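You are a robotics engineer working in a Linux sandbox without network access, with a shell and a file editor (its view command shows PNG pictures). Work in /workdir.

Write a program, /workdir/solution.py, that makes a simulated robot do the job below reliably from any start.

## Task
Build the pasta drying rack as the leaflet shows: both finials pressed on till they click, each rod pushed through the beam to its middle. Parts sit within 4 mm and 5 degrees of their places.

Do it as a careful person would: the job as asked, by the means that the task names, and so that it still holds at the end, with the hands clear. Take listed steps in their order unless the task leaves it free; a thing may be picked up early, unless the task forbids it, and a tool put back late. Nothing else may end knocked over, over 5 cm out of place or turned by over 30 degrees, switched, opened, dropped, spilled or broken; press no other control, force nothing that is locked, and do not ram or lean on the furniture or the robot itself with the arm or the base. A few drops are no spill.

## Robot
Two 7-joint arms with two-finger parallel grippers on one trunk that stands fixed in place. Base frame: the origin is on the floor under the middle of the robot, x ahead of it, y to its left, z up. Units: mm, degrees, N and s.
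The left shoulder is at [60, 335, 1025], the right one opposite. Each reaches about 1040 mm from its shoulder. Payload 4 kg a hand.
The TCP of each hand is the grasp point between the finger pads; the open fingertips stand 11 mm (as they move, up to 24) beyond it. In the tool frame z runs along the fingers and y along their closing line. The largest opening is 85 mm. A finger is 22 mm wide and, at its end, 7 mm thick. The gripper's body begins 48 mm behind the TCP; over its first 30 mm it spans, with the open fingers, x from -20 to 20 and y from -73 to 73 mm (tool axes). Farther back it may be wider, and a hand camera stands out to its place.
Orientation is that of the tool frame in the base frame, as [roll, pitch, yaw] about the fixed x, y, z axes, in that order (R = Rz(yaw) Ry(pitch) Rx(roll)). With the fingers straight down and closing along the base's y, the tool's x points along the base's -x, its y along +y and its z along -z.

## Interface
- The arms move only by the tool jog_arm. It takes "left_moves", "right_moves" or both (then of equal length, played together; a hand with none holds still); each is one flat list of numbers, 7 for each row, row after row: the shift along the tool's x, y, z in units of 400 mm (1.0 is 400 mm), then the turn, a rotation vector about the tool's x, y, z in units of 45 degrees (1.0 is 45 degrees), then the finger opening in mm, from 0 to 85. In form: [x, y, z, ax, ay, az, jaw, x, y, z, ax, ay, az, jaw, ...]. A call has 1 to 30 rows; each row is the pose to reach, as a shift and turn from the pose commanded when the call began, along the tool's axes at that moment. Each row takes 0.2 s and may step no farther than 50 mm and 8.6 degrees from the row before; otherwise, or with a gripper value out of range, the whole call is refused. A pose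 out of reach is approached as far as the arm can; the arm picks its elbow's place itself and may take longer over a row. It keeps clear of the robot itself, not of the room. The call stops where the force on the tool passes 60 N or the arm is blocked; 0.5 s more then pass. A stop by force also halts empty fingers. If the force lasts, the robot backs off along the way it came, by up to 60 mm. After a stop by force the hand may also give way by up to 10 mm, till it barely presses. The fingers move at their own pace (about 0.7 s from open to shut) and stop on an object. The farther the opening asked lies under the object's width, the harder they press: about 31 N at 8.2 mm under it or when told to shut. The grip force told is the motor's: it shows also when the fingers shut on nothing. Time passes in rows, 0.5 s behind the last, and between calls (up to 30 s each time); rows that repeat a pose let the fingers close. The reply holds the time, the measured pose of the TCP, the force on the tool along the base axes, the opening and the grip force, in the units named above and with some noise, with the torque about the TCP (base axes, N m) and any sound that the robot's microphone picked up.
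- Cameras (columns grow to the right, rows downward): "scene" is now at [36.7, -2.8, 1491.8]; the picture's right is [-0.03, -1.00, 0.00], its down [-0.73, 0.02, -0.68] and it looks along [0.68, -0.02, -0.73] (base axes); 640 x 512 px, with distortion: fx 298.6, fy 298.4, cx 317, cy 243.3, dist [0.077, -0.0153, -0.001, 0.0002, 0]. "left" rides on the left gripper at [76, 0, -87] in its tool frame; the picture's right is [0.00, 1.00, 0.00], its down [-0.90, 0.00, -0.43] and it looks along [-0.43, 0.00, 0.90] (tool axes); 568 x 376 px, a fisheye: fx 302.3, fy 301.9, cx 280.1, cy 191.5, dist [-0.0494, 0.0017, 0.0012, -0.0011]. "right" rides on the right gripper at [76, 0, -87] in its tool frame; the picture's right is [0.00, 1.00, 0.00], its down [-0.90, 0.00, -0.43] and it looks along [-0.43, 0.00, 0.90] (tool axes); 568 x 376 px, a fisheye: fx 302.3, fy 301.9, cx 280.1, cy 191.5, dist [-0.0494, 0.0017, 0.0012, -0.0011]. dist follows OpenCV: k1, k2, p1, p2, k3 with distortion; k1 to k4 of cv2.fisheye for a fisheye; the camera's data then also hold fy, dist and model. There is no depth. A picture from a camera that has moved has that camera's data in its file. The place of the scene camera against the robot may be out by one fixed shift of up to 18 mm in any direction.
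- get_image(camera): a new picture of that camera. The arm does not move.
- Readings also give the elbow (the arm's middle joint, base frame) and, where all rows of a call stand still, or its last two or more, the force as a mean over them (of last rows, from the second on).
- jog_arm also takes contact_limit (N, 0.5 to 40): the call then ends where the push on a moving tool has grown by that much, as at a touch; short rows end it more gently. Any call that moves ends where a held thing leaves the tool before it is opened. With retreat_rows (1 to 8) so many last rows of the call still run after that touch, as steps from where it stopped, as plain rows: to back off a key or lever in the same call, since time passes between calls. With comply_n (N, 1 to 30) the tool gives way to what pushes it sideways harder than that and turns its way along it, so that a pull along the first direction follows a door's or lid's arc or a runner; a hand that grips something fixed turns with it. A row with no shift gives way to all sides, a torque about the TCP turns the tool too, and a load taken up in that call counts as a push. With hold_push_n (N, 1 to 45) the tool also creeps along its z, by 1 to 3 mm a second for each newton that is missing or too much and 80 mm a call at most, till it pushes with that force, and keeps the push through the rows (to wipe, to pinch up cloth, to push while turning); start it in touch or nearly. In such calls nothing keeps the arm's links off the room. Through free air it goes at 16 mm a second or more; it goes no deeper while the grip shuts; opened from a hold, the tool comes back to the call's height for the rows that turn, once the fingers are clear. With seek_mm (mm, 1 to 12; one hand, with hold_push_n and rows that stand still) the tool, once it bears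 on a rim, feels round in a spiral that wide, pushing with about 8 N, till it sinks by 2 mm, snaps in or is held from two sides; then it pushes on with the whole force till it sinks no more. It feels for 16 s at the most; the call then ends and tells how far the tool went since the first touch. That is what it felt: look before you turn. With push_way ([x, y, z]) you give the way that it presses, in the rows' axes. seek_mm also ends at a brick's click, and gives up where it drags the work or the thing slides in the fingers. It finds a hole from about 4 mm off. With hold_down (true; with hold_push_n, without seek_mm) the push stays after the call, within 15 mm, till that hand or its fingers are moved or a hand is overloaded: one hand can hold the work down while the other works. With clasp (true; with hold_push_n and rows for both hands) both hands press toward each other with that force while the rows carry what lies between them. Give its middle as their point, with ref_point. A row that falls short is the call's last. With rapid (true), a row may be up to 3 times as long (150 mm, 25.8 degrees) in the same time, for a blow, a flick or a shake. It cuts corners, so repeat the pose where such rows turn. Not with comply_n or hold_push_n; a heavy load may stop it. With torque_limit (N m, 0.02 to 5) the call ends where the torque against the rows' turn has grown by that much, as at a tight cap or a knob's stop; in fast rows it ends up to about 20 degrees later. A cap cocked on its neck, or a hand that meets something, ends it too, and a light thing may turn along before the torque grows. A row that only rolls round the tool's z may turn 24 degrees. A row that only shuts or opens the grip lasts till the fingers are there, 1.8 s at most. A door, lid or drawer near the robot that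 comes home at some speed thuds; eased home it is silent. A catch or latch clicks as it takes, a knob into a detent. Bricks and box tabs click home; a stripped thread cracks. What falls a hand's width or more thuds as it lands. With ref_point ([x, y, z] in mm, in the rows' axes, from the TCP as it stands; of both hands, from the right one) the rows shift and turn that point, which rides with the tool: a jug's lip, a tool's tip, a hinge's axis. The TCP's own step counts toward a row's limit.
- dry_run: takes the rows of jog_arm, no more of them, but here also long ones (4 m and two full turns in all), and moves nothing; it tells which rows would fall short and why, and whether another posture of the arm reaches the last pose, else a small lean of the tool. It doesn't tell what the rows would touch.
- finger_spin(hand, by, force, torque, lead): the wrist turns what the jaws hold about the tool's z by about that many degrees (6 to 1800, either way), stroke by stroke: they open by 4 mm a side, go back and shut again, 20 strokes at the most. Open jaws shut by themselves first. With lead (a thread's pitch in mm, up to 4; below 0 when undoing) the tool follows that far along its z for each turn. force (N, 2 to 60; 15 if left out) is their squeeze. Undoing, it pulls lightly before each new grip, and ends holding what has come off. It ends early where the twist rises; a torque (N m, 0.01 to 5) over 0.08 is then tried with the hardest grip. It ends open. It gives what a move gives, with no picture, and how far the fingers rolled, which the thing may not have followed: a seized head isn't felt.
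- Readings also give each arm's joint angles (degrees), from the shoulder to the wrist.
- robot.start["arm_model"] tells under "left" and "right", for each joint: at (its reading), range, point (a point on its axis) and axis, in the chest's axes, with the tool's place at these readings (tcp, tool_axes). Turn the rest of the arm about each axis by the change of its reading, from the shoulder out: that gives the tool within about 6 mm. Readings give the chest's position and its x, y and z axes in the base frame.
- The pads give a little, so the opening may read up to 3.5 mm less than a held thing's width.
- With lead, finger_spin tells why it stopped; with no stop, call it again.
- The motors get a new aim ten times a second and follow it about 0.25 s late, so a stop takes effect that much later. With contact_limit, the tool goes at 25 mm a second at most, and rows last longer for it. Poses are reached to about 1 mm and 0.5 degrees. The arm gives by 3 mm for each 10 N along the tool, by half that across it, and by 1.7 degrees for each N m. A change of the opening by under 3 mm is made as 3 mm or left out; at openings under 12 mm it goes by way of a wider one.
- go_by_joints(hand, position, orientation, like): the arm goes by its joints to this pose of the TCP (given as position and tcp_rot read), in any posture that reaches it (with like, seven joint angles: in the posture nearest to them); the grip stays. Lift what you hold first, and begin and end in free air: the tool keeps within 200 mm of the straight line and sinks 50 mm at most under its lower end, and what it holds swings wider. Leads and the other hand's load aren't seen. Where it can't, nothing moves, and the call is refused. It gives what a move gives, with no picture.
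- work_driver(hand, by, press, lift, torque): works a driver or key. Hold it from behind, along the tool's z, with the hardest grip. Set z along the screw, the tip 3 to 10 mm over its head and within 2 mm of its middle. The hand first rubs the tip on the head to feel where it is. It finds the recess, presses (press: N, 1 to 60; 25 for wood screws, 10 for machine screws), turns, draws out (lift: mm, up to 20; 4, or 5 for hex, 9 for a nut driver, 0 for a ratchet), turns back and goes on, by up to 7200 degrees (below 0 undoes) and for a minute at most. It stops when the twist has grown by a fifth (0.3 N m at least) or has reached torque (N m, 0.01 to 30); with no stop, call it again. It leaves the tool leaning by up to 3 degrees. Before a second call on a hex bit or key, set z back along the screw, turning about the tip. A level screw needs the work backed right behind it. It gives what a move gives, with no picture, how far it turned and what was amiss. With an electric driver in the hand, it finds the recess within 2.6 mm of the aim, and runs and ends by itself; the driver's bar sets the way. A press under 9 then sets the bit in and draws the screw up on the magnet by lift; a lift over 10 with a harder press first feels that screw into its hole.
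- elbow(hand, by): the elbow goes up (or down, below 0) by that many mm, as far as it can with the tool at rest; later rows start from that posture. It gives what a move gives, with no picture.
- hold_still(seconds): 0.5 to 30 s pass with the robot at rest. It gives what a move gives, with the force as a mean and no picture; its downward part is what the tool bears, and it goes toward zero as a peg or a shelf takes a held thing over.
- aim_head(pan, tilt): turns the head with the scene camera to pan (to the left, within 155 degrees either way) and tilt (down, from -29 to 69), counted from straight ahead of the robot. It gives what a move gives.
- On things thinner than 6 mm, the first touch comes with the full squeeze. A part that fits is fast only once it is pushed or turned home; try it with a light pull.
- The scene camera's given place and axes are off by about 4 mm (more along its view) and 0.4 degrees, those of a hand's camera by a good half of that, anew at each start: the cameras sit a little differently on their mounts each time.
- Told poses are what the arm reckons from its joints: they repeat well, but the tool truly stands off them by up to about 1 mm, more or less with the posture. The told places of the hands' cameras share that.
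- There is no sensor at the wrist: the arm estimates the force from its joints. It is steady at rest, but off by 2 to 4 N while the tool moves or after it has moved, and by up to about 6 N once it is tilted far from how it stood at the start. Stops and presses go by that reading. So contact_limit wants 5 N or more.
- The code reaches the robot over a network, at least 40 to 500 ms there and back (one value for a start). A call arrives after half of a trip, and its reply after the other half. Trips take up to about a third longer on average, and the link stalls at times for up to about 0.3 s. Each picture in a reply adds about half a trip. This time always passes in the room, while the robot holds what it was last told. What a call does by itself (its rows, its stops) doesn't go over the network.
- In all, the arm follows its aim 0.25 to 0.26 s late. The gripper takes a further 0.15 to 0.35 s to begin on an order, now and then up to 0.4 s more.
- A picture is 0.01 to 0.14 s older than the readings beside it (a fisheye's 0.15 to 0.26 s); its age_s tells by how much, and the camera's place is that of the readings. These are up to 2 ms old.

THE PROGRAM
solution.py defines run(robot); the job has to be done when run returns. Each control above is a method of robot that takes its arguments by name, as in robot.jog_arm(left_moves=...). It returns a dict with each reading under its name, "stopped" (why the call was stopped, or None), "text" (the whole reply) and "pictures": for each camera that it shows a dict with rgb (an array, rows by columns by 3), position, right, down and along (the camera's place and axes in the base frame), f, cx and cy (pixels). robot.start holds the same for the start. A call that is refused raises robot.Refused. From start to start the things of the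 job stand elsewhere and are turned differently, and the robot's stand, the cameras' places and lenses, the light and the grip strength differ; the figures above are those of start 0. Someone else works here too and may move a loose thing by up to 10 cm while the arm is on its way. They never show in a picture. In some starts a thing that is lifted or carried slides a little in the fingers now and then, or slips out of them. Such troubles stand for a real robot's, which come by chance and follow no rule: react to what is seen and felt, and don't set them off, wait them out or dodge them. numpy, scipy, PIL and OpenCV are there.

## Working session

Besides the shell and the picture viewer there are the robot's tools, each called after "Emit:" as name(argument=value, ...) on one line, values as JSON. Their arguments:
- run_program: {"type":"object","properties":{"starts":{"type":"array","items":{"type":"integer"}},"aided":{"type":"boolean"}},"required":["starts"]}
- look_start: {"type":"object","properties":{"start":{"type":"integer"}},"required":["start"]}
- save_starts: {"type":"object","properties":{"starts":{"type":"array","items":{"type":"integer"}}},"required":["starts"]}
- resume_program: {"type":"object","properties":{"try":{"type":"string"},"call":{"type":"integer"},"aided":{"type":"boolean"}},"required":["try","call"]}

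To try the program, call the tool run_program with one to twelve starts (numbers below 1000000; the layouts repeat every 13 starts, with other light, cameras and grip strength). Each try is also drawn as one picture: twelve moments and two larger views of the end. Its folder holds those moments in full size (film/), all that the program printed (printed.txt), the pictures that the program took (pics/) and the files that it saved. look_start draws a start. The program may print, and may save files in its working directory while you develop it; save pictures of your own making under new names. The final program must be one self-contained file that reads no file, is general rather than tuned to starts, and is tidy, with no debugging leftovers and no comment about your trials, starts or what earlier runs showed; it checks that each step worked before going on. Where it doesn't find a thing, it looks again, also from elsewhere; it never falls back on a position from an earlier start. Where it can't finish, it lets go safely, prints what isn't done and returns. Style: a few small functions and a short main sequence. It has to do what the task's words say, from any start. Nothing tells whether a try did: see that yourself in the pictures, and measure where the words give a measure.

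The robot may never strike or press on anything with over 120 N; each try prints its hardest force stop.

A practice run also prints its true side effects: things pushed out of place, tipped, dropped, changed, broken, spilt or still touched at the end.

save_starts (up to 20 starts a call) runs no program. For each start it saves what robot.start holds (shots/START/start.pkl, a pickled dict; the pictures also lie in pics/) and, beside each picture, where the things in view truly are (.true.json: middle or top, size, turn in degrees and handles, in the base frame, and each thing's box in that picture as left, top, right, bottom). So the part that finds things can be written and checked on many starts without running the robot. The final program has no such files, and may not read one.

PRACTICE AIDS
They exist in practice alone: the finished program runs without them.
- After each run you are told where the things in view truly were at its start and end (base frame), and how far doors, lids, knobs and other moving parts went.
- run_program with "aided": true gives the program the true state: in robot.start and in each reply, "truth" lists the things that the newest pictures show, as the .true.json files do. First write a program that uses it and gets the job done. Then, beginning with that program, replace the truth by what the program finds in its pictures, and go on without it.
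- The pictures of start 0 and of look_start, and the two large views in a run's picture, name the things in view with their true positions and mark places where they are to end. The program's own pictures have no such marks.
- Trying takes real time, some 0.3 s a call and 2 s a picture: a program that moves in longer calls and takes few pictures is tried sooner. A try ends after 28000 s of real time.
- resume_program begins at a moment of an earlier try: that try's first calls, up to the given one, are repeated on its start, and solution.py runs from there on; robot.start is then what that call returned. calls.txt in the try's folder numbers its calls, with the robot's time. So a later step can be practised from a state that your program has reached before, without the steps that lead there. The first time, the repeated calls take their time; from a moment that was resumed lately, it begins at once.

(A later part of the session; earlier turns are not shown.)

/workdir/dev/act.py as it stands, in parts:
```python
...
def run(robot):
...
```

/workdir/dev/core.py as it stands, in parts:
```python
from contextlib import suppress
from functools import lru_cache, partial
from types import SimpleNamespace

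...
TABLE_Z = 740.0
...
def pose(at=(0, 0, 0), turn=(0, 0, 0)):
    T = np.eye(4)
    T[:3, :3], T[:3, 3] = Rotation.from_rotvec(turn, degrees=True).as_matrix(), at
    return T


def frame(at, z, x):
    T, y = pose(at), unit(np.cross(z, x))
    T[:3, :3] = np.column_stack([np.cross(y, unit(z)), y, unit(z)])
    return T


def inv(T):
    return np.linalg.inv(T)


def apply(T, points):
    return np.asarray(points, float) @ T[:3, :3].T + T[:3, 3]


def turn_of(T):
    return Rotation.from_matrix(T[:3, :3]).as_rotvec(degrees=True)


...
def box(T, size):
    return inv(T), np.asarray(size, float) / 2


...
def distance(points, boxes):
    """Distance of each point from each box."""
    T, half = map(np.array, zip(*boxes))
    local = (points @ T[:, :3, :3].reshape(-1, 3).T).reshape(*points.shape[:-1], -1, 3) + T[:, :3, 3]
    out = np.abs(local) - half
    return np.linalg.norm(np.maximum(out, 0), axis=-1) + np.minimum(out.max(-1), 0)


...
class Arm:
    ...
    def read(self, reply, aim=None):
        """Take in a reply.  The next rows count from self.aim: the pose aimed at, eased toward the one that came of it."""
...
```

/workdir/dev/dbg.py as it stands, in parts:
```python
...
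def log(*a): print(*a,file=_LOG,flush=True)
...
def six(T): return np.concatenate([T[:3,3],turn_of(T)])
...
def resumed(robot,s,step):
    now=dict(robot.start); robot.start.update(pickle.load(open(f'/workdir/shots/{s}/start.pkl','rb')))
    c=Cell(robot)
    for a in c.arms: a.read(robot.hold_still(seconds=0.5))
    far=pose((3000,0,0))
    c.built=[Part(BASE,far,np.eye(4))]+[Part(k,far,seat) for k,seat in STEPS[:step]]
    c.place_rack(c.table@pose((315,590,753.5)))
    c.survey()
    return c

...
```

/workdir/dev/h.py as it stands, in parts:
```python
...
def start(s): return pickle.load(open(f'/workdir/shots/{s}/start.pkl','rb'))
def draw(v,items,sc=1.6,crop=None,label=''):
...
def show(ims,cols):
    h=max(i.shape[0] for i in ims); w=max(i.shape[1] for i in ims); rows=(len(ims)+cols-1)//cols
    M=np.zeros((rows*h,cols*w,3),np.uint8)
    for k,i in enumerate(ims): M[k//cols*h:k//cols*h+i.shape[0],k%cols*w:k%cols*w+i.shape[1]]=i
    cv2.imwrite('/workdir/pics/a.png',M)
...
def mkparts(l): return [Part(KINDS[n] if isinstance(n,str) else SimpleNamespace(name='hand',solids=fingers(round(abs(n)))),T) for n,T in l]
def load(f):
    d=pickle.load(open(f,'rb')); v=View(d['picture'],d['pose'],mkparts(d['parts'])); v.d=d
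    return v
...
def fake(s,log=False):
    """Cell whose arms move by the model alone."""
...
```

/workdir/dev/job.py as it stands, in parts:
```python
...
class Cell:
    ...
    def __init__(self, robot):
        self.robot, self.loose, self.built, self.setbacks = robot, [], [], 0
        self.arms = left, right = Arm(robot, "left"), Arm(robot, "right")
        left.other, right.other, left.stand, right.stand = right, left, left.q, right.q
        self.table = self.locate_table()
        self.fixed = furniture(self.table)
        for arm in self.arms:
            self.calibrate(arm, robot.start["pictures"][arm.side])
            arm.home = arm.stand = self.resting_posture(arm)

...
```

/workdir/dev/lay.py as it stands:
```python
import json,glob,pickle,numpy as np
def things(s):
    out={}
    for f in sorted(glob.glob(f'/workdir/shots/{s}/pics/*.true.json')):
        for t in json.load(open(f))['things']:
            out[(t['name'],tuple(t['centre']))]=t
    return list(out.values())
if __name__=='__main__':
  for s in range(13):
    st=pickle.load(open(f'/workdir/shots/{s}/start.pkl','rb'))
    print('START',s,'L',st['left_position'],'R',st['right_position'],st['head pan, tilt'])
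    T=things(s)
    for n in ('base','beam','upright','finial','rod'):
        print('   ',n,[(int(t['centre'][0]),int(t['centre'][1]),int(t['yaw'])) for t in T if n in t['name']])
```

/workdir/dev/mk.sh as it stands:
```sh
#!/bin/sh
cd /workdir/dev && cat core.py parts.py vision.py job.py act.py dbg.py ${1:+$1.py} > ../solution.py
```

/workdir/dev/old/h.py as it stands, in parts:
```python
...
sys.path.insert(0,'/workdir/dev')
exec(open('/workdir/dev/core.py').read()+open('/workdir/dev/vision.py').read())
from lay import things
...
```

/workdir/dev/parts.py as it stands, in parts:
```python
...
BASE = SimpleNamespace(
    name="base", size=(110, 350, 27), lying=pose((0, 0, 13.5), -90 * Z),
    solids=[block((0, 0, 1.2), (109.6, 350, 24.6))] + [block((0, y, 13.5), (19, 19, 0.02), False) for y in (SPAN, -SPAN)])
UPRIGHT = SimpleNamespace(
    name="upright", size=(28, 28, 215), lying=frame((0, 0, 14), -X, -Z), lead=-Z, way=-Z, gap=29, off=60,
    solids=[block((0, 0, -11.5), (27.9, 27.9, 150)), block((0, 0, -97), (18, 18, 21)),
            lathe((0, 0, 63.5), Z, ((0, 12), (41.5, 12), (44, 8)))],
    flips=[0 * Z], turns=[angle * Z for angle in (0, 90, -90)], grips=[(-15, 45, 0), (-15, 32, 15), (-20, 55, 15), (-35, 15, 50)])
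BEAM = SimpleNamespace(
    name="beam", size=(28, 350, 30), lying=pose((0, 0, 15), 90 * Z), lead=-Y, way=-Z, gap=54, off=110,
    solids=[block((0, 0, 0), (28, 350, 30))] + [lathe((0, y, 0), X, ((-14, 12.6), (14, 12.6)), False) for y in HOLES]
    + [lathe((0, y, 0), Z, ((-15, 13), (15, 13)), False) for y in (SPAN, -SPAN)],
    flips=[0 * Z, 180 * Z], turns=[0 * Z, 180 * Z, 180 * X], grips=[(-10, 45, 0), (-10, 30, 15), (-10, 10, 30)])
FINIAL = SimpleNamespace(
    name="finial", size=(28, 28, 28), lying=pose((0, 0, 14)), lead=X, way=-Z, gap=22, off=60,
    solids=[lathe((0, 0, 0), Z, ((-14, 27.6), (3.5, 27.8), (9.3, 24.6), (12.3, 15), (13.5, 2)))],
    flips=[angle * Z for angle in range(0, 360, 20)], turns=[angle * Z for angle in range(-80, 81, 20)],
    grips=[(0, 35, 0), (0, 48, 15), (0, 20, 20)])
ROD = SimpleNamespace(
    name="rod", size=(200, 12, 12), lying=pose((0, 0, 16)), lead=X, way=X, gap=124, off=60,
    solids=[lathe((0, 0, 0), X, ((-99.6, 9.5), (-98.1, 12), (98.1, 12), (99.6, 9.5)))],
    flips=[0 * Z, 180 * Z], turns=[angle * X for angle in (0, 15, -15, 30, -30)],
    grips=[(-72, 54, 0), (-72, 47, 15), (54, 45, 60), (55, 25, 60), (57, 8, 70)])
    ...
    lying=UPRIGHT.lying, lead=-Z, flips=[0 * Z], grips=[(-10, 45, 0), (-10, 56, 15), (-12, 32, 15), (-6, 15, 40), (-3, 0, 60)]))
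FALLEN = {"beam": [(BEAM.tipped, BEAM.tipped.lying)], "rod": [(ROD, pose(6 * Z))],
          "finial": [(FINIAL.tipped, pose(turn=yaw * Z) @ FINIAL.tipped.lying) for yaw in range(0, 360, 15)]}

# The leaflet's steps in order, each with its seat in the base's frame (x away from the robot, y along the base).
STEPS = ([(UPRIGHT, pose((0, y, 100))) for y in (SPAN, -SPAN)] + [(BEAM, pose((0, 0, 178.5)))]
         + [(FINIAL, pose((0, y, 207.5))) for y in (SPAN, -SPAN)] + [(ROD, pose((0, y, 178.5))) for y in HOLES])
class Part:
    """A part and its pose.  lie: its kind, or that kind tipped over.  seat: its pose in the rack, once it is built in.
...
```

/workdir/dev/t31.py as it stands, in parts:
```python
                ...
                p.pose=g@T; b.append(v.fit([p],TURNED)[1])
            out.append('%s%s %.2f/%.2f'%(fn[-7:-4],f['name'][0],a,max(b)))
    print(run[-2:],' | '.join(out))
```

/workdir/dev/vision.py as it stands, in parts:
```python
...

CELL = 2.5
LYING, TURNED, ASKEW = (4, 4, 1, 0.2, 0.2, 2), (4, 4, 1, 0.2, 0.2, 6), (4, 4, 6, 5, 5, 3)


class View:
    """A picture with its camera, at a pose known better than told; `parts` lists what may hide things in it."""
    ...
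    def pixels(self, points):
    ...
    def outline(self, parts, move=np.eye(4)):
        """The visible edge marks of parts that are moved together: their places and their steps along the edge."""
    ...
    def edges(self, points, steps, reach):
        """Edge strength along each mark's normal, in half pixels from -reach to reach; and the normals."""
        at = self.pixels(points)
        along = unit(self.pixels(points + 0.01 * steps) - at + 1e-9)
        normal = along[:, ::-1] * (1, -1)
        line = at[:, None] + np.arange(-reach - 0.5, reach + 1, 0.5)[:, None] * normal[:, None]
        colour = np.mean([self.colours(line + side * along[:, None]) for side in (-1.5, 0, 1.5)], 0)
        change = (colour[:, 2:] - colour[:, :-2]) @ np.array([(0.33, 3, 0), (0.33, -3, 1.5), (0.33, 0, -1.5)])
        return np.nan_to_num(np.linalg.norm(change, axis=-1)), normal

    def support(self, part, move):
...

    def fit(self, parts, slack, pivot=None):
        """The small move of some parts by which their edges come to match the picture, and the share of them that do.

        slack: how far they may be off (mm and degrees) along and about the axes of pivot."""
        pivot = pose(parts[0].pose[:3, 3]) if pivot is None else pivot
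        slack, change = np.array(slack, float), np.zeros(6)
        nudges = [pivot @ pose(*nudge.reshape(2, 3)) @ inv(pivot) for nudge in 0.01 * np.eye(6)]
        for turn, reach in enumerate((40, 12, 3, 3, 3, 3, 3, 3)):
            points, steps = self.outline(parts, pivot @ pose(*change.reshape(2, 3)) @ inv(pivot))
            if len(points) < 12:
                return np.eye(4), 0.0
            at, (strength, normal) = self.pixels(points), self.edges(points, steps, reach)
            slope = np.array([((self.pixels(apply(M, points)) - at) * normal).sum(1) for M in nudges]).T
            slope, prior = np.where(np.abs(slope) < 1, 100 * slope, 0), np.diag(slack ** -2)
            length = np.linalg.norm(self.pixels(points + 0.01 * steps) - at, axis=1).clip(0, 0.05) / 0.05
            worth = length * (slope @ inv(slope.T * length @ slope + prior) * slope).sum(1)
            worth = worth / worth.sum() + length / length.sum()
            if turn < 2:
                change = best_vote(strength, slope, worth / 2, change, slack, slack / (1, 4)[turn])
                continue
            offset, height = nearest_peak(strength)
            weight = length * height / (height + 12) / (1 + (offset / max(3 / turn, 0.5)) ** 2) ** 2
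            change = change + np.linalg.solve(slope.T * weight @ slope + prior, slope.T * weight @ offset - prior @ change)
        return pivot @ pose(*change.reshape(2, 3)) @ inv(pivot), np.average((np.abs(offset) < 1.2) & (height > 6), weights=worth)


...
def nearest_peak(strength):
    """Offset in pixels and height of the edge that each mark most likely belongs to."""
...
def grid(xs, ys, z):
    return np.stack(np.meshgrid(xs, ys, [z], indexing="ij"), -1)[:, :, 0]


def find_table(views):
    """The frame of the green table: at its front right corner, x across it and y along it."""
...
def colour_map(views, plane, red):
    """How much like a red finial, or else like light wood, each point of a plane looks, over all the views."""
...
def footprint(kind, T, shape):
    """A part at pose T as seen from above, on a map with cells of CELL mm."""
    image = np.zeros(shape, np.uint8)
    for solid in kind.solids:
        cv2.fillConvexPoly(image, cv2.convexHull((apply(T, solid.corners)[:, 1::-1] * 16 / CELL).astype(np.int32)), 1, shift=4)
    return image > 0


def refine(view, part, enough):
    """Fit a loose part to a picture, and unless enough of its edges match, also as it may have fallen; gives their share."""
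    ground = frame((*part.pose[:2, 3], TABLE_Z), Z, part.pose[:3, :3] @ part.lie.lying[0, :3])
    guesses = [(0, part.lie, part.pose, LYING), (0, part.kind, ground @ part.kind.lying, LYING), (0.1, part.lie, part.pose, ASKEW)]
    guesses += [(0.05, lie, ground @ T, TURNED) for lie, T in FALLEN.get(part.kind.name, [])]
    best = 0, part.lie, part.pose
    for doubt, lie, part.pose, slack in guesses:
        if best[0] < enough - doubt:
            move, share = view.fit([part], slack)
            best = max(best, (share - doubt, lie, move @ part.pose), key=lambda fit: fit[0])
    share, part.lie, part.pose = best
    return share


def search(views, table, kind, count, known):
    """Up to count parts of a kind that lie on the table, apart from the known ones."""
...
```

```bash
cd /workdir; echo 39; awk '/DROP rod/{f=1} f' runs/027_start39/log.txt | grep -v ' gbj \|look v' | awk '/plan_taking \(/{g=1} g' | sed 's/ q\[[^]]*\]//; s/, /,/g; s/  */ /g; s/np.float64//' | cut -c1-165 | head -48; echo 49;  awk '/DROP upr/{f=1} f' runs/027_start49/log.txt | grep -v ' gbj \|look v' | awk '/plan_taking \(/{g=1} g' | sed 's/ q\[[^]]*\]//; s/, /,/g; s/  */ /g; s/np.float64//' | cut -c1-165 | head -42
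```

```text
39
 < plan_taking ('right',(54,45,60),[683.5,-310.4,756.0,11.8,2.3,22.2])
 1065.3 r move [736.9,-299.8,806.0] F[0.0,-1.6,-0.8] w20.0/0.1 e[-0.7,-0.2,-0.0,0.1,0.0,0.3] 
 T bas [794,-82,753] -87 0 | bea [794,-81,932] 93 0 | fin [801,-232,961] 147 0 | fin [786,68,961] -125 0 X 115:-3.0 82:-1.7 49:-0.4 16:-1.2 -83:-6.3 -50:1.4 -17:1.1
 > refine
 fit v87 rod s4 share 1.00 d[0.8,-2.2,-0.3,-0.0,0.0,-0.0] at [684.3,-312.6,755.8] 0.0s
 < refine ((1.0),True,[684.0,-313.0,756.0,12.0,2.0,22.0])
 1067.6 r move [737.7,-301.5,806.2] F[1.0,-2.2,0.2] w20.0/0.0 e[-0.3,-0.7,-0.2,0.1,0.1,-0.1] 
 1069.7 r move [735.0,-294.7,769.0] F[1.5,-1.0,-1.3] w20.0/0.2 e[-0.2,-0.2,-0.2,0.1,0.1,-0.1] cl 
 1071.0 r move [735.0,-294.9,769.0] F[1.8,-0.8,-1.3] w12.0/33.9 
 1072.8 r move [735.1,-294.4,859.6] F[1.1,-1.7,-0.9] w12.0/34.1 e[0.3,-0.5,-0.4,0.1,0.1,-0.1] 
 1076.1 r move [687.8,-233.2,980.1] F[-0.9,-0.4,-1.3] w12.0/33.8 e[0.2,-0.1,0.6,0.3,0.1,-0.0] 
 T bas [794,-82,753] -87 0 | bea [794,-81,932] 93 0 | rod [637,-225,960] -87 90 | fin [801,-232,961] 147 0 | fin [786,68,961] -125 0 X 115:-3.0 82:-1.7 49:-0.4 16:-1
 fit v88 base+5 s2 share 0.86 d[1.5,3.4,1.0,0.0,-0.0,-0.0] at [793.6,-80.7,754.5] 0.2s
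 fit v88 base+5 s6 share 0.86 d[1.6,3.5,1.0,0.1,-0.0,-0.0] at [793.6,-80.7,754.5] 0.2s
 fit v88 rod s7 share 0.82 d[-3.6,-0.1,5.7,0.1,1.3,-0.0] at [635.1,-225.4,961.6] 0.0s
 > line_up
 1079.3 r move [729.4,-210.4,950.1] F[0.2,-1.1,-1.2] w12.0/33.9 e[0.4,0.3,0.3,0.0,0.2,0.3] 
 T bas [794,-82,753] -87 0 | bea [794,-81,932] 93 0 | rod [679,-201,930] -87 89 | fin [801,-232,961] 147 0 | fin [786,68,961] -125 0 X 115:-3.0 82:-1.7 49:-0.4 16:-1
 fit v89 base+5 s2 share 0.87 d[0.3,-0.1,0.5,0.1,-0.0,0.1] at [793.9,-80.8,754.0] 0.2s
 fit v89 base+5 s6 share 0.88 d[0.3,-0.1,0.6,0.1,-0.0,0.1] at [793.9,-80.8,754.1] 0.2s
 fit v89 rod s7 share 0.86 d[-0.8,-0.0,1.9,-0.0,0.4,0.0] at [677.2,-201.1,930.3] 0.0s
 1082.0 r move [734.2,-211.5,950.8] F[0.9,-2.4,-1.0] w12.0/34.4 e[0.0,0.7,0.5,-0.0,-0.1,0.1] 
 > start_rod
 1083.5 r move [748.3,-209.9,953.0] F[-2.8,-0.4,-0.2] w12.0/34.2 e[0.4,-1.1,-1.2,0.1,-0.1,0.1] cl 
 T bas [794,-82,754] -87 1 | bea [804,-81,933] 93 3 | rod [697,-202,934] -87 89 | fin [815,-231,962] 147 4 | fin [797,69,962] -125 3 X 115:-4.0 82:-1.7 49:-0.4 16:-0
 fit v90 beam+2 s1 share 0.87 d[0.6,0.3,1.4,0.0,3.1,0.5] at [804.0,-80.2,933.7] 0.1s
 < start_rod False
 1086.0 r move [728.9,-211.3,950.6] F[0.8,-1.0,-1.4] w12.0/34.0 e[-0.5,0.4,0.6,0.0,-0.0,0.2] 
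 > line_up
 1086.8 r move [729.1,-211.1,950.7] F[0.8,-0.9,-1.9] w12.0/33.8 e[-0.3,0.1,0.7,0.0,-0.0,0.2] 
 T bas [794,-82,753] -87 0 | bea [794,-81,932] 93 0 | rod [678,-203,932] -87 89 | fin [802,-232,961] 147 0 | fin [786,68,961] -125 0 X 115:-3.0 82:-1.7 49:-0.4 16:-0
 fit v91 base+5 s2 share 0.87 d[-0.3,0.2,0.4,0.1,0.1,0.0] at [793.6,-80.6,753.9] 0.2s
 fit v91 base+5 s6 share 0.87 d[-0.4,0.2,0.4,0.1,0.1,0.0] at [793.5,-80.6,753.9] 0.2s
 fit v91 rod s7 share 0.89 d[-0.4,-0.0,1.1,0.0,0.4,-0.0] at [677.2,-201.9,930.4] 0.0s
 1089.5 r move [733.8,-212.3,952.0] F[0.8,-2.3,-1.9] w12.0/34.2 e[0.2,0.8,0.1,-0.1,0.0,-0.0] 
 > start_rod
 1091.1 r move [745.8,-211.2,952.7] F[0.0,-1.1,-0.5] w12.0/33.6 e[-1.7,0.0,-2.2,0.1,-0.0,-0.1] cl stopped in row 4 (right hand): the force on the tool changed by as 
 T bas [794,-82,753] -87 0 | bea [800,-81,932] 93 2 | rod [694,-203,932] -87 90 | fin [809,-231,961] 147 2 | fin [793,69,961] -125 2 X 115:-3.0 82:-1.7 49:-0.4 16:-0
 fit v92 beam+2 s1 share 0.89 d[0.5,0.2,0.7,0.1,1.8,0.2] at [800.2,-80.6,933.0] 0.1s
 < start_rod False
 1093.7 r move [728.6,-211.3,952.4] F[1.9,0.6,-0.4] w12.0/33.4 e[-0.1,-0.5,0.2,0.0,0.1,-0.1] 
 > line_up
 1094.5 r move [727.9,-212.6,952.8] F[1.2,1.2,-1.1] w12.0/33.8 e[-1.0,0.3,0.1,0.0,0.0,-0.0] 
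 T bas [794,-82,753] -87 0 | bea [794,-81,932] 93 0 | rod [677,-204,932] -87 90 | fin [802,-232,961] 147 0 | fin [786,68,961] -125 0 X 115:-3.0 82:-1.7 49:-0.4 16:-0
 fit v93 base+5 s2 share 0.88 d[0.3,-0.1,0.7,0.1,0.0,-0.0] at [794.0,-80.7,754.2] 0.2s
 fit v93 base+5 s6 share 0.89 d[0.3,-0.0,0.7,0.1,0.0,0.0] at [793.9,-80.6,754.2] 0.2s
 fit v93 rod s7 share 0.83 d[-0.5,-0.0,-1.9,0.1,1.5,-0.1] at [674.8,-203.5,932.6] 0.0s
 1097.3 r move [735.8,-211.6,952.3] F[1.0,0.3,-0.6] w12.0/33.8 e[0.1,0.0,0.7,-0.0,0.2,0.0] 
49
 < plan_taking ('right',(-15,32,15),[709.6,29.6,753.8,76.2,64.6,-76.2])
 140.3 r move [707.0,14.6,804.6] F[-1.0,-0.8,0.4] w34.4/0.0 e[-0.6,-0.1,0.4,-0.1,0.2,0.3] 
 T bas [779,-65,753] 75 0 X 
 > refine
 fit v11 upright s4 share 0.80 d[1.3,0.9,0.3,0.0,-0.0,0.1] at [710.9,30.6,754.1] 0.0s
 fit v11 upright s4 share 0.80 d[1.3,0.9,0.2,0.0,0.0,0.1] at [710.9,30.5,754.2] 0.0s
 fit v11 upright s4 share 0.78 d[1.2,0.7,0.5,0.4,0.5,0.1] at [710.7,30.3,754.3] 0.0s
 < refine ((0.8),True,[711.0,31.0,754.0,76.0,65.0,-76.0])
 143.1 r move [707.9,15.9,806.1] F[-0.7,-0.7,0.4] w34.4/0.0 e[0.3,-0.6,-0.4,-0.3,0.0,-0.3] 
 145.3 r move [708.4,15.4,767.4] F[-0.1,-1.7,0.8] w34.4/0.0 e[-0.4,-0.0,-0.0,-0.2,0.0,-0.2] cl 
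 146.8 r move [708.6,15.2,768.1] F[-0.3,-1.3,1.2] w28.1/43.0 
 148.8 r move [709.1,15.8,857.4] F[-0.7,-1.0,-1.3] w28.1/42.9 e[0.0,0.6,0.2,0.2,-0.2,0.2] 
 EXC swing Refused it found no way there; nothing moved
 160.5 r move [798.3,17.6,928.4] F[-1.4,-0.7,0.0] w28.1/42.4 e[-0.5,0.1,0.7,-0.1,-0.1,0.2] 
 T bas [779,-65,753] 75 0 | upr [803,32,891] 165 180 X 
 fit v12 base s2 share 0.95 d[0.5,0.6,-0.6,-0.0,0.0,-0.1] at [776.8,-65.8,752.9] 0.0s
 fit v12 base s6 share 0.94 d[0.5,0.8,-0.7,-0.1,0.0,-0.1] at [776.8,-65.5,752.8] 0.0s
 fit v12 upright s1 share 0.67 d[-0.3,0.0,1.1,-0.0,-0.2,0.0] at [802.0,31.4,913.5] 0.0s
 fit v12 upright s7 share 0.72 d[-0.5,0.0,2.4,-0.0,0.2,0.0] at [802.3,32.5,912.9] 0.0s
 > line_up
 164.0 r move [811.7,65.7,897.0] F[-0.3,-1.4,-1.1] w28.1/42.3 e[-0.0,0.2,0.3,0.2,0.3,0.2] 
 T bas [779,-65,753] 75 0 | upr [817,80,859] 165 180 X 
 fit v13 base s2 share 0.99 d[0.2,0.9,-0.9,-0.1,0.1,-0.1] at [777.0,-64.8,752.6] 0.0s
 fit v13 base s6 share 0.99 d[0.2,1.1,-0.8,-0.2,0.1,-0.1] at [776.9,-64.7,752.7] 0.0s
 fit v13 upright s1 share 0.67 d[0.1,0.0,0.3,-0.0,0.0,0.0] at [815.7,79.5,881.5] 0.0s
 fit v13 upright s7 share 0.70 d[5.3,-0.0,4.4,-0.0,0.7,0.0] at [815.9,80.0,874.7] 0.0s
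 166.7 r move [811.8,66.5,892.4] F[-1.3,-1.2,-0.8] w28.1/42.9 e[-0.4,0.4,-0.1,0.1,0.2,0.1] 
 > press
 168.6 r move [812.6,66.3,889.3] F[-1.2,-0.8,-0.4] w28.1/42.8 e[-19.8,-0.4,-12.2,-0.0,-0.1,0.2] cl stopped in row 6 (right hand): the force on the tool changed by as
 169.7 r move [811.9,65.5,889.3] F[-1.1,-0.9,-0.1] w28.1/43.4 e[0.4,0.0,-0.6,0.2,0.1,-0.1] 
 < press 21.29872890308195
 170.6 r move [811.7,65.6,895.9] F[-0.5,-0.9,-1.0] w28.1/42.7 e[1.3,0.3,-0.0,0.2,0.2,-0.1] 
 > line_up
 171.6 r move [811.5,66.1,896.6] F[-0.9,-1.0,-0.4] w28.1/42.6 e[0.5,0.6,-0.0,0.3,0.1,-0.1] 
 T bas [779,-65,753] 75 0 | upr [816,80,859] 165 180 X 
 fit v14 base s2 share 0.99 d[-0.2,-0.1,-0.9,-0.1,0.1,-0.0] at [776.8,-64.9,752.6] 0.0s
 fit v14 base s6 share 0.99 d[-0.2,-0.0,-0.8,-0.1,0.1,-0.1] at [776.8,-64.9,752.7] 0.0s
 fit v14 upright s1 share 0.70 d[0.0,0.0,0.1,-0.0,0.0,0.0] at [815.3,80.1,880.6] 0.0s
 fit v14 upright s7 share 0.69 d[-0.2,0.0,0.4,-0.0,0.3,0.0] at [815.3,80.4,880.6] 0.0s
 174.3 r move [812.4,66.3,891.9] F[-1.6,-0.7,-0.5] w28.1/42.7 e[-0.1,-0.3,0.4,-0.1,-0.1,0.3] 
 > press
 176.1 r move [812.8,66.0,889.3] F[-2.2,-1.3,1.6] w28.1/42.6 e[-19.8,-0.8,-12.2,-0.1,-0.1,0.3] cl stopped in row 5 (right hand): the force on the tool changed by as 
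```

```bash
cd /workdir/dev; cat > t41.py <<'E'
from h import *
# hover views: fit with free height
res={}
for d in sorted(glob.glob('/workdir/runs/027_*')):
    L=open(d+'/log.txt').read().split('\n'); want=False; out=[]
    for l in L:
        if 'plan_taking (' in l: want=True
        m=re.match(r' +fit v(\d+) (\w+) s4 ',l)
        if m and want:
            want=False
            v=load(d+'/v%03d.pkl'%int(m[1])); f=v.d['fits'][0]; parts=mkparts(f['parts']); v.parts=mkparts(f['others'])+parts
            p=parts[0]; p.pose=f['move']@p.pose; z0=p.pose[2,3]
            M,s=v.fit(parts,(4,4,7,0.2,0.2,2)); M2,s2=v.fit(parts,(4,4,7,5,5,3))
            out.append('%s %.2f %.0f>%.1f/%.1f(%.1f) %.2f'%(m[2][0],f['share'],z0-700,(M@p.pose)[2,3]-700,(M2@p.pose)[2,3]-700,np.hypot(*turn_of(M2)[:2]) if m[2]!='rod' else np.degrees((M2@p.pose)[2,0]),s))
    if d[-2:] in ('39','41','46','49'): print(d[-2:],' | '.join(out))
E
python t41.py
```

```text
39 u 1.00 54>55.0/55.2(0.7) 0.93 | u 0.92 55>55.9/56.0(0.3) 0.92 | u 0.92 55>55.9/55.9(0.2) 0.92 | b 1.00 56>56.3/56.3(0.2) 1.00 | f 1.00 54>55.6/55.6(0.1) 1.00 | f 0.96 54>55.9/56.0(0.1) 0.92 | f 0.82 54>54.1/54.0(0.8) 0.85 | r 1.00 56>55.6/55.5(0.1) 1.00 | r 1.00 56>57.1/57.3(-0.4) 1.00 | r 1.00 56>56.5/56.8(-0.5) 1.00 | r 1.00 56>56.7/57.1(-0.7) 1.00 | r 1.00 56>58.1/57.7(-1.3) 0.99 | r 1.00 56>56.4/57.7(-1.3) 1.00 | r 1.00 56>57.6/57.8(-0.3) 1.00 | r 0.99 56>60.1/60.4(-0.1) 0.98 | r 1.00 56>50.4/51.5(-1.5) 1.00 | r 0.96 56>50.7/51.2(-0.6) 0.97
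41 u 0.94 55>55.5/55.5(0.4) 0.95 | u 0.90 55>56.4/56.2(0.4) 0.91 | b 1.00 56>57.1/57.0(0.3) 1.00 | f 1.00 54>54.8/54.8(0.2) 1.00 | f 0.92 54>55.2/55.1(0.2) 0.96 | r 1.00 56>57.4/57.6(-0.6) 1.00 | r 1.00 56>57.4/57.6(-0.5) 1.00 | r 0.98 56>56.8/57.7(-0.6) 0.98 | r 1.00 56>57.2/57.6(-0.7) 1.00 | r 1.00 56>56.8/57.0(-0.2) 1.00 | r 1.00 57>58.8/59.1(-0.7) 1.00 | r 1.00 57>58.3/59.5(-1.1) 1.00 | r 1.00 57>58.0/59.5(-1.2) 0.99 | r 1.00 57>59.0/59.2(-0.8) 1.00 | r 0.96 57>58.4/59.9(-1.2) 1.00
46 u 0.92 54>54.8/55.0(0.4) 0.91 | u 0.90 55>56.1/56.0(0.5) 0.91 | u 0.90 55>55.6/55.7(0.6) 0.91 | b 0.98 55>55.6/55.5(0.2) 0.98 | f 1.00 54>55.7/55.7(0.1) 1.00 | f 0.96 54>54.9/54.9(0.2) 1.00 | f 0.79 54>55.1/55.2(0.0) 0.79 | r 1.00 56>55.9/56.0(-0.2) 1.00 | r 1.00 56>56.3/56.3(-0.0) 1.00 | r 1.00 56>56.4/56.5(-0.4) 1.00 | r 1.00 56>56.7/57.1(-0.9) 1.00 | r 0.97 55>50.5/50.4(1.1) 0.97 | r 0.95 55>50.2/50.1(1.9) 0.94 | r 0.95 55>49.0/49.3(2.2) 0.83 | r 0.95 55>49.8/49.4(2.1) 0.88 | r 0.97 55>50.2/49.7(1.8) 0.97 | r 0.89 55>50.4/50.0(1.0) 1.00 | r 1.00 56>57.3/58.1(-1.3) 1.00 | r 1.00 56>56.7/58.3(-1.4) 1.00 | r 1.00 56>56.2/57.7(-1.2) 1.00 | r 1.00 56>59.1/58.9(0.4) 1.00 | r 0.78 55>48.6/51.1(1.1) 0.99
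49 u 0.92 55>55.8/55.7(1.0) 0.92 | u 0.80 54>54.3/54.3(0.5) 0.81 | u 0.90 55>56.2/56.1(0.3) 0.91 | u 0.90 55>55.2/55.2(0.3) 0.91 | b 1.00 55>55.8/55.8(0.4) 1.00 | f 0.96 54>55.2/55.1(0.2) 0.96 | f 0.96 54>55.3/55.4(0.2) 0.96 | r 1.00 56>56.4/56.5(-0.4) 1.00 | r 1.00 56>55.4/55.5(-0.2) 1.00 | r 1.00 56>56.2/56.3(-0.2) 1.00 | r 1.00 56>56.0/56.1(-0.3) 1.00 | r 1.00 56>55.8/56.6(-0.6) 1.00 | r 0.84 55>46.7/48.0(-1.0) 1.00 | r 1.00 56>57.7/58.5(-0.9) 0.99 | r 1.00 56>57.2/57.0(0.4) 1.00 | r 0.96 56>58.0/58.7(-0.9) 0.96
```

```bash
cd /workdir/dev; cat > t42.py <<'E'
from h import *
def tight(v,p):
    pts,st=v.outline([p]); s,n=v.edges(pts,st,3); o,h=nearest_peak(s)
    ln=np.linalg.norm(v.pixels(pts+0.01*st)-v.pixels(pts),axis=1).clip(0,0.05)
    return np.average((h>6)/(1+(o/0.7)**2),weights=ln)
for d in sorted(glob.glob('/workdir/runs/027_*')):
    if d[-2:] not in ('39','41','46','49'): continue
    L=open(d+'/log.txt').read().split('\n'); want=False; out=[]
    for l in L:
        if 'plan_taking (' in l: want=True
        m=re.match(r' +fit v(\d+) (\w+) s4 ',l)
        if m and want:
            want=False
            if m[2]!='rod': continue
            v=load(d+'/v%03d.pkl'%int(m[1])); f=v.d['fits'][0]; parts=mkparts(f['parts']); v.parts=mkparts(f['others'])+parts
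            p=parts[0]; P=f['move']@p.pose; o=[]
            for z in (756,746):
                p.pose=frame((*P[:2,3],z),Z,P[:3,0]); M,s=v.fit(parts,LYING); p.pose=M@p.pose; o.append('%.2f/%.2f'%(s,tight(v,p)))
            out.append(' '.join(o))
    print(d[-2:],' | '.join(out))
E
python t42.py
```

```text
39 1.00/0.92 0.84/0.66 | 1.00/0.94 0.70/0.59 | 1.00/0.94 0.75/0.60 | 1.00/0.92 0.66/0.58 | 1.00/0.89 0.65/0.56 | 1.00/0.88 0.69/0.58 | 1.00/0.91 1.00/0.53 | 0.98/0.84 0.57/0.57 | 1.00/0.74 1.00/0.92 | 0.97/0.81 0.97/0.88
41 1.00/0.92 0.73/0.56 | 1.00/0.94 0.82/0.57 | 0.99/0.91 0.86/0.57 | 1.00/0.92 0.72/0.59 | 1.00/0.92 0.73/0.60 | 1.00/0.89 0.70/0.50 | 1.00/0.85 0.76/0.51 | 1.00/0.87 0.70/0.54 | 1.00/0.88 0.54/0.53 | 1.00/0.84 0.70/0.50
46 1.00/0.93 0.75/0.66 | 1.00/0.93 0.72/0.58 | 1.00/0.92 0.75/0.59 | 1.00/0.92 0.68/0.58 | 0.97/0.70 0.82/0.90 | 0.95/0.67 0.98/0.90 | 0.97/0.64 0.95/0.89 | 0.95/0.65 0.98/0.94 | 0.97/0.69 1.00/0.93 | 0.97/0.73 1.00/0.92 | 1.00/0.88 0.75/0.55 | 1.00/0.88 0.84/0.53 | 1.00/0.91 0.81/0.56 | 1.00/0.89 0.63/0.59 | 0.78/0.71 1.00/0.90
49 1.00/0.92 0.72/0.60 | 1.00/0.93 0.84/0.68 | 1.00/0.93 0.76/0.62 | 1.00/0.94 0.85/0.64 | 1.00/0.92 0.87/0.61 | 0.84/0.69 1.00/0.93 | 1.00/0.88 0.77/0.58 | 1.00/0.92 0.87/0.57 | 0.96/0.87 0.77/0.57
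```

```bash
cd /workdir/dev; cat t17.py; python - <<'E'
from h import *
for s in range(13):
    c=fake(s); T=things(s)
    print(s,[(n[:2],[tuple(apply(inv(c.table),t['centre'])[:2].round().astype(int).tolist()) for t in T if t['name'].endswith(n)]) for n in ('base','rest','upright','finial')], min((apply(inv(c.table),t['centre'])[1].round(),t['name']) for t in T if not re.search('rack|rod',t['name'])))
E
```

```text
from h import *
from functools import partial
def setup(s):
    c=fake(s)
    for a in c.arms: a.stand=a.q; a.jaw=85; a.move=lambda T=None,a=a,**k: moveq(c,a,T)
    for a in c.arms: a.home=a.stand=c.resting_posture(a)
    c.track=[]
    def swing(q,a):
        if a.part: c.track+=list(apply(inv(c.table),a.forward(np.linspace(a.q,q,8))[0]))
        c.setq(a,q)
    for a in c.arms: a.swing=lambda q,a=a:swing(q,a)
    for t in things(s):
        for k in (BASE,BEAM,UPRIGHT,FINIAL,ROD):
            if k.name in t['name'] and 'rest' not in t['name']:
                at=np.array(t['centre'],float)
                if any(np.linalg.norm(p.pose[:2,3]-at[:2])<3 for p in c.loose+c.built): continue
                T=pose((at[0],at[1],740),(t['yaw']+180+90*(k is ROD))*Z)@k.lying
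                if k is BASE:
                    c.built=[Part(BASE,T,np.eye(4))]; c.place_rack(T@pose(turn=180*Z*(T[:3,0]@c.table[:3,0]<0)))
                else:
                    c.loose.append(Part(k,T))
                    if os.environ.get('TIP') and hasattr(k,'tipped'): c.loose[-1].lie=k.tipped; c.loose[-1].pose=pose((at[0],at[1],740),(t['yaw']+180)*Z)@k.tipped.lying
    return c
def moveq(c,a,T):
    if T is not None: c.setq(a,a.solve(T,a.q[None],15)[0][0])
def sim(c,s):
    out=[]; t0=time.time()
    for kind,seat in STEPS[:5 if os.environ.get('TIP') else 13]:
        t=time.time()
        p=plan_taking(c,kind,seat)
        if not p: out.append(kind.name+' NONE'); c.built.append(Part(kind,c.rack@seat,seat)); continue
        a=p.arm; tag=f"{kind.name[0]}{a.side[0].upper()}{p.grip[1]}"
        try:
            c.travel(a,p.q)
            for T in p.poses[:3]: a.move(T)
            c.loose.remove(p.part); a.part,a.held=p.part,inv(p.poses[2])@p.at; a.move(p.poses[3])
            cost,pl=plan_seating(c,a,kind,a.held,seat)
            if not pl and kind is BEAM:
                cost,o=plan_offer(c,a,a.held); c.travel(a,o.q); a.stand=a.q; b=a.other
                G=p.part.pose@cross_grip(a); c2,o2=c.reach(b,[G@pose(-120*Z),G]); tag+=f'>{cost:.0f},{c2:.0f}'
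                c.travel(b,o2.q); b.move(G); b.part,b.held=p.part,inv(cross_grip(a)); a.part=None; a.move(o.poses[1]); a.stand=a.home; a=b
                cost,pl=plan_seating(c,a,kind,a.held,seat)
            c.travel(a,pl.q)
            for T in pl.poses[:2]: a.move(T)
            if kind is BEAM:
                a.stand=a.q; w=c.face(c.rack@pose(170*Z),[a.other],-45*np.sign(a.other.points[1,1]),30); tag+=' W' if w else ' noW'; a.stand=a.home
            a.move(pl.poses[2]); a.part=None; a.move(pl.poses[3])
            tr=np.array(c.track); c.track=[]; tag+=':x%d,z%d,L%d'%(tr[:,0].min()/10,tr[:,2].max()/10-74,np.linalg.norm(np.diff(tr,axis=0),axis=1).sum()/10)
        except (Trouble,AttributeError,TypeError) as e: tag+=' ERR '+str(e); a.part=None
        p.part.seat=seat; c.built.append(p.part); c.place_rack(c.rack)
        out.append(tag.replace(' ','') if 'ERR' not in tag else tag)
    print(s,round(time.time()-t0),' '.join(out),flush=True)
if __name__=='__main__':
  for s in map(int,sys.argv[1:]):
    c=setup(s); print(s,len(c.loose),end=' '); sim(c,s)Traceback (most recent call last):
  File "<stdin>", line 4, in <module>
ValueError: min() iterable argument is empty
```

```bash
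cd /workdir/dev; python - <<'E'
from h import *
for s in range(13):
    c=fake(s); T=things(s)
    print(s,[(n[:2],sorted({tuple((apply(inv(c.table),t['centre'])[:2]/10).round().astype(int).tolist()) for t in T if t['name'].endswith(n)})) for n in ('base','rest','upright','finial')])
E
(python t17.py 0 1 2 3 > o1.txt &  python t17.py 4 5 6 7 > o2.txt; wait); cat o1.txt o2.txt
```

```text
0 [('ba', [(32, 51)]), ('re', []), ('up', [(11, 46), (11, 71)]), ('fi', [(18, 51), (19, 69)])]
1 [('ba', [(33, 60)]), ('re', [(20, 94)]), ('up', [(12, 68), (13, 44)]), ('fi', [(4, 80), (13, 29)])]
2 [('ba', [(32, 61)]), ('re', [(22, 92), (29, 21)]), ('up', [(11, 47), (12, 71)]), ('fi', [(5, 54), (7, 63)])]
3 [('ba', [(30, 53)]), ('re', [(21, 21), (25, 93)]), ('up', [(8, 73), (9, 46)]), ('fi', [(4, 39), (20, 73)])]
4 [('ba', [(33, 61)]), ('re', []), ('up', [(10, 43), (11, 73)]), ('fi', [(3, 37), (4, 70)])]
5 [('ba', [(35, 52)]), ('re', []), ('up', [(5, 45), (8, 72)]), ('fi', [(24, 37), (24, 70)])]
6 [('ba', [(28, 54)]), ('re', [(17, 94), (27, 18)]), ('up', [(8, 43), (8, 73)]), ('fi', [(2, 75), (13, 39)])]
7 [('ba', [(35, 54)]), ('re', [(19, 19), (20, 93)]), ('up', [(10, 69), (11, 43)]), ('fi', [(4, 50), (5, 71)])]
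8 [('ba', [(30, 62)]), ('re', [(18, 20), (23, 97)]), ('up', [(7, 75), (10, 46)]), ('fi', [(14, 82), (23, 35)])]
9 [('ba', [(31, 62)]), ('re', [(23, 96)]), ('up', [(7, 51), (9, 76)]), ('fi', [(3, 82), (37, 38)])]
10 [('ba', [(30, 64)]), ('re', [(17, 94), (19, 23)]), ('up', [(8, 69), (10, 45)]), ('fi', [(5, 52), (16, 81)])]
11 [('ba', [(32, 66)]), ('re', [(18, 24), (23, 98)]), ('up', [(8, 46), (14, 74)]), ('fi', [(11, 60), (35, 43)])]
12 [('ba', [(28, 61)]), ('re', [(19, 94)]), ('up', [(9, 46), (9, 70)]), ('fi', [(3, 31), (3, 61)])]
0 13 0 47 uR32:x10,z37,L69 uR32:x11,z19,L26 bR10>41,21W:x5,z24,L62 fL35:x19,z30,L21 fR35:x17,z30,L26 rL54:x7,z23,L44 rL54:x7,z28,L58 rL54:x7,z26,L55 rL54:x7,z33,L72 rR47:x8,z30,L60 rR47:x8,z27,L50 rR25:x23,z25,L20 rR45:x21,z24,L18
1 13 1 18 uR32:x11,z19,L38 uR32:x13,z18,L16 bR10>65,23W:x15,z32,L72 fL35:x4,z30,L35 fR35:x12,z30,L29 rR54:x10,z24,L22 rL54:x11,z24,L22 rL54:x7,z23,L26 rL54:x6,z23,L29 rR54:x8,z29,L59 rR54:x7,z26,L46 rR54:x6,z25,L49 rR54:x5,z26,L50
2 13 2 16 uR32:x11,z26,L47 uR32:x10,z34,L61 bR30>53,15W:x8,z24,L74 fL35:x6,z30,L33 fL35:x5,z30,L30 rR54:x8,z24,L24 rR54:x8,z24,L24 rL54:x8,z23,L27 rL54:x7,z24,L26 rR47:x8,z28,L49 rR47:x7,z24,L42 rR47:x7,z24,L46 rR47:x7,z29,L52
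3 13 3 22 uR32:x8,z18,L25 uR32:x9,z18,L24 bR10>36,19W:x6,z24,L68 fL35:x19,z30,L21 fR35:x3,z30,L31 rL47:x5,z24,L39 rL54:x5,z26,L45 rL54:x5,z29,L45 rL54:x5,z27,L44 rL54:x5,z24,L26 rL54:x6,z24,L26 rL54:x6,z24,L26 rL54:x6,z24,L26
4 13 4 13 uR32:x10,z18,L25 uR32:x9,z40,L77 bR45W:x18,z33,L27 fL35:x4,z30,L36 fL35:x3,z30,L32 rL54:x12,z24,L28 rL54:x11,z24,L28 rL54:x10,z24,L28 rL54:x9,z29,L39 rR47:x9,z34,L56 rR54:x7,z28,L48 rR54:x6,z33,L61 rR54:x5,z29,L55
5 13 5 17 uL45:x7,z20,L26 uR45:x5,z20,L33 bR10>38,21W:x7,z25,L67 fL35:x24,z30,L21 fR35:x24,z30,L20 rL54:x11,z24,L38 rL54:x11,z24,L37 rL54:x11,z25,L38 rL54:x10,z25,L38 rR47:x11,z25,L36 rR47:x10,z25,L37 rR47:x10,z25,L43 rR47:x10,z24,L32
6 13 6 59 uR32:x7,z22,L36 uR32:x-5,z22,L69 bR45W:x14,z33,L31 fL35:x2,z30,L33 fL35:x13,z30,L22 rR54:x6,z24,L22 rL47:x6,z24,L38 rL47:x6,z24,L38 rR54:x4,z24,L35 rR54:x4,z40,L84 rR47:x3,z43,L73 rR47:x3,z37,L73 rR47:x0,z24,L45
7 13 7 34 uR45:x10,z21,L30 uR32:x11,z20,L31 bR10>36,17W:x6,z24,L74 fL35:x4,z30,L32 fR35:x4,z30,L37 rR54:x9,z24,L37 rL54:x9,z24,L37 rL54:x10,z24,L37 rL54:x10,z24,L36 rL54:x10,z24,L24 rR47:x11,z24,L25 rR47:x11,z24,L26 rR47:x9,z24,L26
```

```bash
cd /workdir/dev; mkdir -p old/v5; cp core.py parts.py vision.py job.py act.py dbg.py old/v5/; python - <<'E'
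import re
def sub(f,a,b):
    s=open(f).read(); assert s.count(a)==1,(f,a,s.count(a)); open(f,'w').write(s.replace(a,b))
sub('core.py','from contextlib import suppress\n','from contextlib import suppress\nfrom copy import copy\n')
sub('parts.py','''FALLEN = {"beam": [(BEAM.tipped, BEAM.tipped.lying)], "rod": [(ROD, pose(6 * Z))],
          "finial": [(FINIAL.tipped, pose(turn=yaw * Z) @ FINIAL.tipped.lying) for yaw in range(0, 360, 15)]}
''','''ROD.tipped = SimpleNamespace(**vars(ROD) | dict(lying=pose(6 * Z)))
LOOK_ALIKES = {"base": [], "upright": [(UPRIGHT, pose(23 * X, 180 * Z))], "beam": [(BEAM.tipped, pose())], "rod": [(ROD.tipped, pose())],
               "finial": [(FINIAL.tipped, pose(turn=yaw * Z)) for yaw in range(0, 360, 15)]}
''')
s=open('vision.py').read()
i=s.index('def refine(')
s=s[:i]+'''def slopes(image):
    """The edges in an image as complex numbers, up to 1 in size, that turn twice as fast as an edge does."""
    down, across = np.gradient(image, axis=(0, 1))
    change = np.nan_to_num(down + 1j * across)
    return (change ** 2).sum(-1) / ((np.abs(change) ** 2).sum(-1) + 100)


def edge_map(views, plane):
    """The edges on a plane, over all the views."""
    total, weight = 0, 1e-6
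    for view in views:
        colours = view.colours(view.pixels(plane))
        seen = (colours[..., 0] > 60) * (400 / np.linalg.norm(plane - view.pose[:3, 3], axis=-1)) ** 6
        total, weight = total + seen * slopes(colours @ CONTRAST), weight + seen
    return total / weight


def settled(lie, ground, others):
    """The pose in which a part comes to rest above a place on the table, where other parts may lie under it."""
    along, tilts = np.linspace(-0.47, 0.47, 25) * max(lie.size), np.linspace(-0.4, 0.4, 81) * (max(lie.size) > 100)
    below = [box(part.pose, part.kind.size) for part in others if part.pose[2, 3] < TABLE_Z + 25] + [box(ground, (999, 999, 0))]
    heights = ((distance(apply(ground, grid(along, [0], 0) + np.outer(range(35), Z)), below).min(-1) < 0.1) * range(35)).max(1)
    lifts = (heights - np.outer(tilts, along)).max(1)
    best = (lifts + np.abs(tilts)).argmin()
    return ground @ pose(lifts[best] * Z, -np.degrees(tilts[best]) * Y) @ lie.lying


def refine(view, part):
    """Fit a loose part to a picture in each way that it may lie, and keep the best; gives the share of its edges that match."""
    ground = frame((*part.pose[:2, 3], TABLE_Z), Z, part.pose[:3, :3] @ part.lie.lying[0, :3])
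    others, fits = [other for other in view.parts if other is not part], []
    guesses = [(0, part.lie, part.pose, LYING), (0.1, part.lie, part.pose, ASKEW)]
    guesses += [(0.03, lie, settled(lie, ground @ T, others), TURNED) for lie, T in [(part.kind, pose()), *LOOK_ALIKES[part.kind.name]]]
    for doubt, lie, part.pose, slack in guesses:
        move, share = view.fit([part], slack)
        fits.append(((share + view.closeness(part, move)) / 2 - doubt, share, lie, move @ part.pose))
    _, share, part.lie, part.pose = max(fits, key=lambda fit: fit[0])
    return share


def correlate(image, kernel):
    return cv2.filter2D(image.astype(np.float32), -1, kernel.astype(np.float32), borderType=cv2.BORDER_CONSTANT)


def search(views, table, kind, count, known, raised=None):
    """Up to count parts of a kind, apart from the known ones.  On the table they stand out by their colour;
    raised by so much on other parts, by edges that these do not account for."""
    top = kind.lying[2, 3] + min(kind.size) / 4 if raised is None else raised + min(kind.size) - 3
    plane = apply(table, grid(np.arange(0, 600, CELL), np.arange(0, 1250, CELL), TABLE_Z + top))
    image, found = colour_map(views, plane, kind is FINIAL), []
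    if raised is None:
        for part in (part for part in known if part.pose[2, 3] < TABLE_Z + 40):
            image[ndimage.binary_dilation(footprint(part.kind, inv(table) @ part.pose, image.shape), iterations=2)] = 0
    else:
        views = [view.without(known) for view in views]
        edges = edge_map(views, plane)
    half, yaws, scores = int(max(kind.size) / 2 / CELL) + 10, range(0, 360 if kind is UPRIGHT else 180, 3), []
    for yaw in yaws:
        inside = footprint(kind, pose((half * CELL, half * CELL, 0), yaw * Z) @ kind.lying, (2 * half + 1,) * 2)
        ring, rim = np.abs(ndimage.distance_transform_edt(~inside) - 4) < 2.1, slopes(ndimage.gaussian_filter(60.0 * inside, 0.7)[..., None])
        scores.append(correlate(image, inside / inside.sum() - (raised is None) * ring / ring.sum()))
        if raised is not None:
            scores[-1] *= 2 * (correlate(edges.real, rim.real) + correlate(edges.imag, rim.imag)) / np.abs(rim).sum()
    score, best = np.max(scores, 0), np.argmax(scores, 0)
    for _ in range(count + 5):
        cell = np.unravel_index(score.argmax(), score.shape)
        if len(found) == count or score[cell] < 0.35:
            break
        part = Part(kind, table @ pose((cell[0] * CELL, cell[1] * CELL, TABLE_Z + (raised or 0)), yaws[best[cell]] * Z) @ kind.lying)
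        score[ndimage.binary_dilation(footprint(kind, inv(table) @ part.pose, image.shape), iterations=5)] = 0
        view = max(views, key=lambda view: len(view.outline([part])[0]) / np.linalg.norm((view.pose - part.pose)[:3, 3]))
        if refine(view, part) > 0.7 and len(view.outline([part])[0]) > max(kind.size) / 4:
            found.append(part)
    return found
'''
open('vision.py','w').write(s)
sub('vision.py','''(colour[:, 2:] - colour[:, :-2]) @ np.array([(0.33, 3, 0), (0.33, -3, 1.5), (0.33, 0, -1.5)])
        return np.nan_to_num(np.linalg.norm(change, axis=-1)), normal
''','''XXX''')
sub('vision.py','''        change = XXX''','''        return np.nan_to_num(np.linalg.norm((colour[:, 2:] - colour[:, :-2]) @ CONTRAST, axis=-1)), normal
''')
sub('vision.py','CELL = 2.5\n','CELL = 2.5\nCONTRAST = np.array([(0.33, 3, 0), (0.33, -3, 1.5), (0.33, 0, -1.5)])\n')
sub('vision.py','''    def fit(self, parts''','''    def closeness(self, part, move):
        """How exactly the outline of a part so moved lies on edges, from 0 to 1."""
        points, steps = self.outline([part], move)
        if not len(points):
            return 0.0
        offset, height = nearest_peak(self.edges(points, steps, 3)[0])
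        return np.mean((height > 6) / (1 + (offset / 0.7) ** 2))

    def without(self, parts):
        """This view with the outlines of known parts blanked out."""
        view = copy(self)
        view.rgb, view.parts = self.rgb.copy(), [*self.parts, *parts]
        for at in self.pixels(view.outline(parts)[0]).round().astype(int):
            cv2.circle(view.rgb, at.tolist(), 2, (np.nan,) * 3, -1)
        return view

    def fit(self, parts''')
E
cat > t43.py <<'E'
from h import *
# replay the survey after the last drop
def replay(run,first,n):
    d='/workdir/runs/'+run
    views=[load(d+'/v%03d.pkl'%k) for k in range(first,first+n)]
    built=[p for p in views[0].parts if p.kind.name!='hand']
    for v in views: v.parts=[p for p in v.parts if p.kind.name=='hand']+built
    table=find_table([View(pickle.load(open(d+'/start.pkl','rb')))]) if os.path.exists(d+'/start.pkl') else None
    if table is None:
        s=int(run.split('start')[1]); table=find_table([View(start(s)['pictures']['scene'])])
    loose=[]; miss={}
    for base in search(views,table,BASE,1,[])[:1]:
        T=base.pose@pose(turn=180*Z*(base.pose[:3,0]@table[:3,0]<0)); M=T@inv(built[0].pose)
        for p in built: p.pose=M@p.pose
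    for raised in (None,27,14,0):
        for kind in (BEAM,UPRIGHT,FINIAL,ROD):
            count=sum(st[0] is kind for st in STEPS)-sum(p.kind is kind for p in loose+built)
            if count:
                t=time.time(); f=search(views,table,kind,count,loose+built,raised); loose+=f
                if raised is not None: print('  ',raised,kind.name,count,'%.1fs'%(time.time()-t),[(six(p.pose).round().tolist(),p.lie is p.kind) for p in f])
    return views,loose,built
if __name__=='__main__':
    ims=[]
    for a in sys.argv[1:]:
        r,first,n=a.split(':'); print(a); t=time.time(); views,loose,built=replay(r if '_' in r else '027_start'+r,int(first),int(n))
        print('  ',len(loose),'%.0fs'%(time.time()-t),[p.kind.name for p in loose if p.lie is not p.kind])
        v=views[1]; v.parts=v.parts+loose; ims.append(draw(v,[(loose,np.eye(4),(255,0,0))] if loose else [],1.0,label=a))
    show(ims,3)
E
ls /workdir/shots | tr '\n' ' '
```

```text
0 1 10 11 12 2 3 4 5 6 7 8 9 
```

Emit:
save_starts(starts=[38,39,40,41,42,43,44,45,46,47,48,49])

```text
shots/38: start.pkl, pics/000_scene.true.json, pics/000_right.true.json, pics/000_left.true.json
shots/39: start.pkl, pics/000_scene.true.json, pics/000_right.true.json, pics/000_left.true.json
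shots/40: start.pkl, pics/000_scene.true.json, pics/000_right.true.json, pics/000_left.true.json
shots/41: start.pkl, pics/000_scene.true.json, pics/000_right.true.json, pics/000_left.true.json
shots/42: start.pkl, pics/000_scene.true.json, pics/000_right.true.json, pics/000_left.true.json
shots/43: start.pkl, pics/000_scene.true.json, pics/000_right.true.json, pics/000_left.true.json
shots/44: start.pkl, pics/000_scene.true.json, pics/000_right.true.json, pics/000_left.true.json
shots/45: start.pkl, pics/000_scene.true.json, pics/000_right.true.json, pics/000_left.true.json
shots/46: start.pkl, pics/000_scene.true.json, pics/000_right.true.json, pics/000_left.true.json
shots/47: start.pkl, pics/000_scene.true.json, pics/000_right.true.json, pics/000_left.true.json
shots/48: start.pkl, pics/000_scene.true.json, pics/000_right.true.json, pics/000_left.true.json
shots/49: start.pkl, pics/000_scene.true.json, pics/000_right.true.json, pics/000_left.true.json
```

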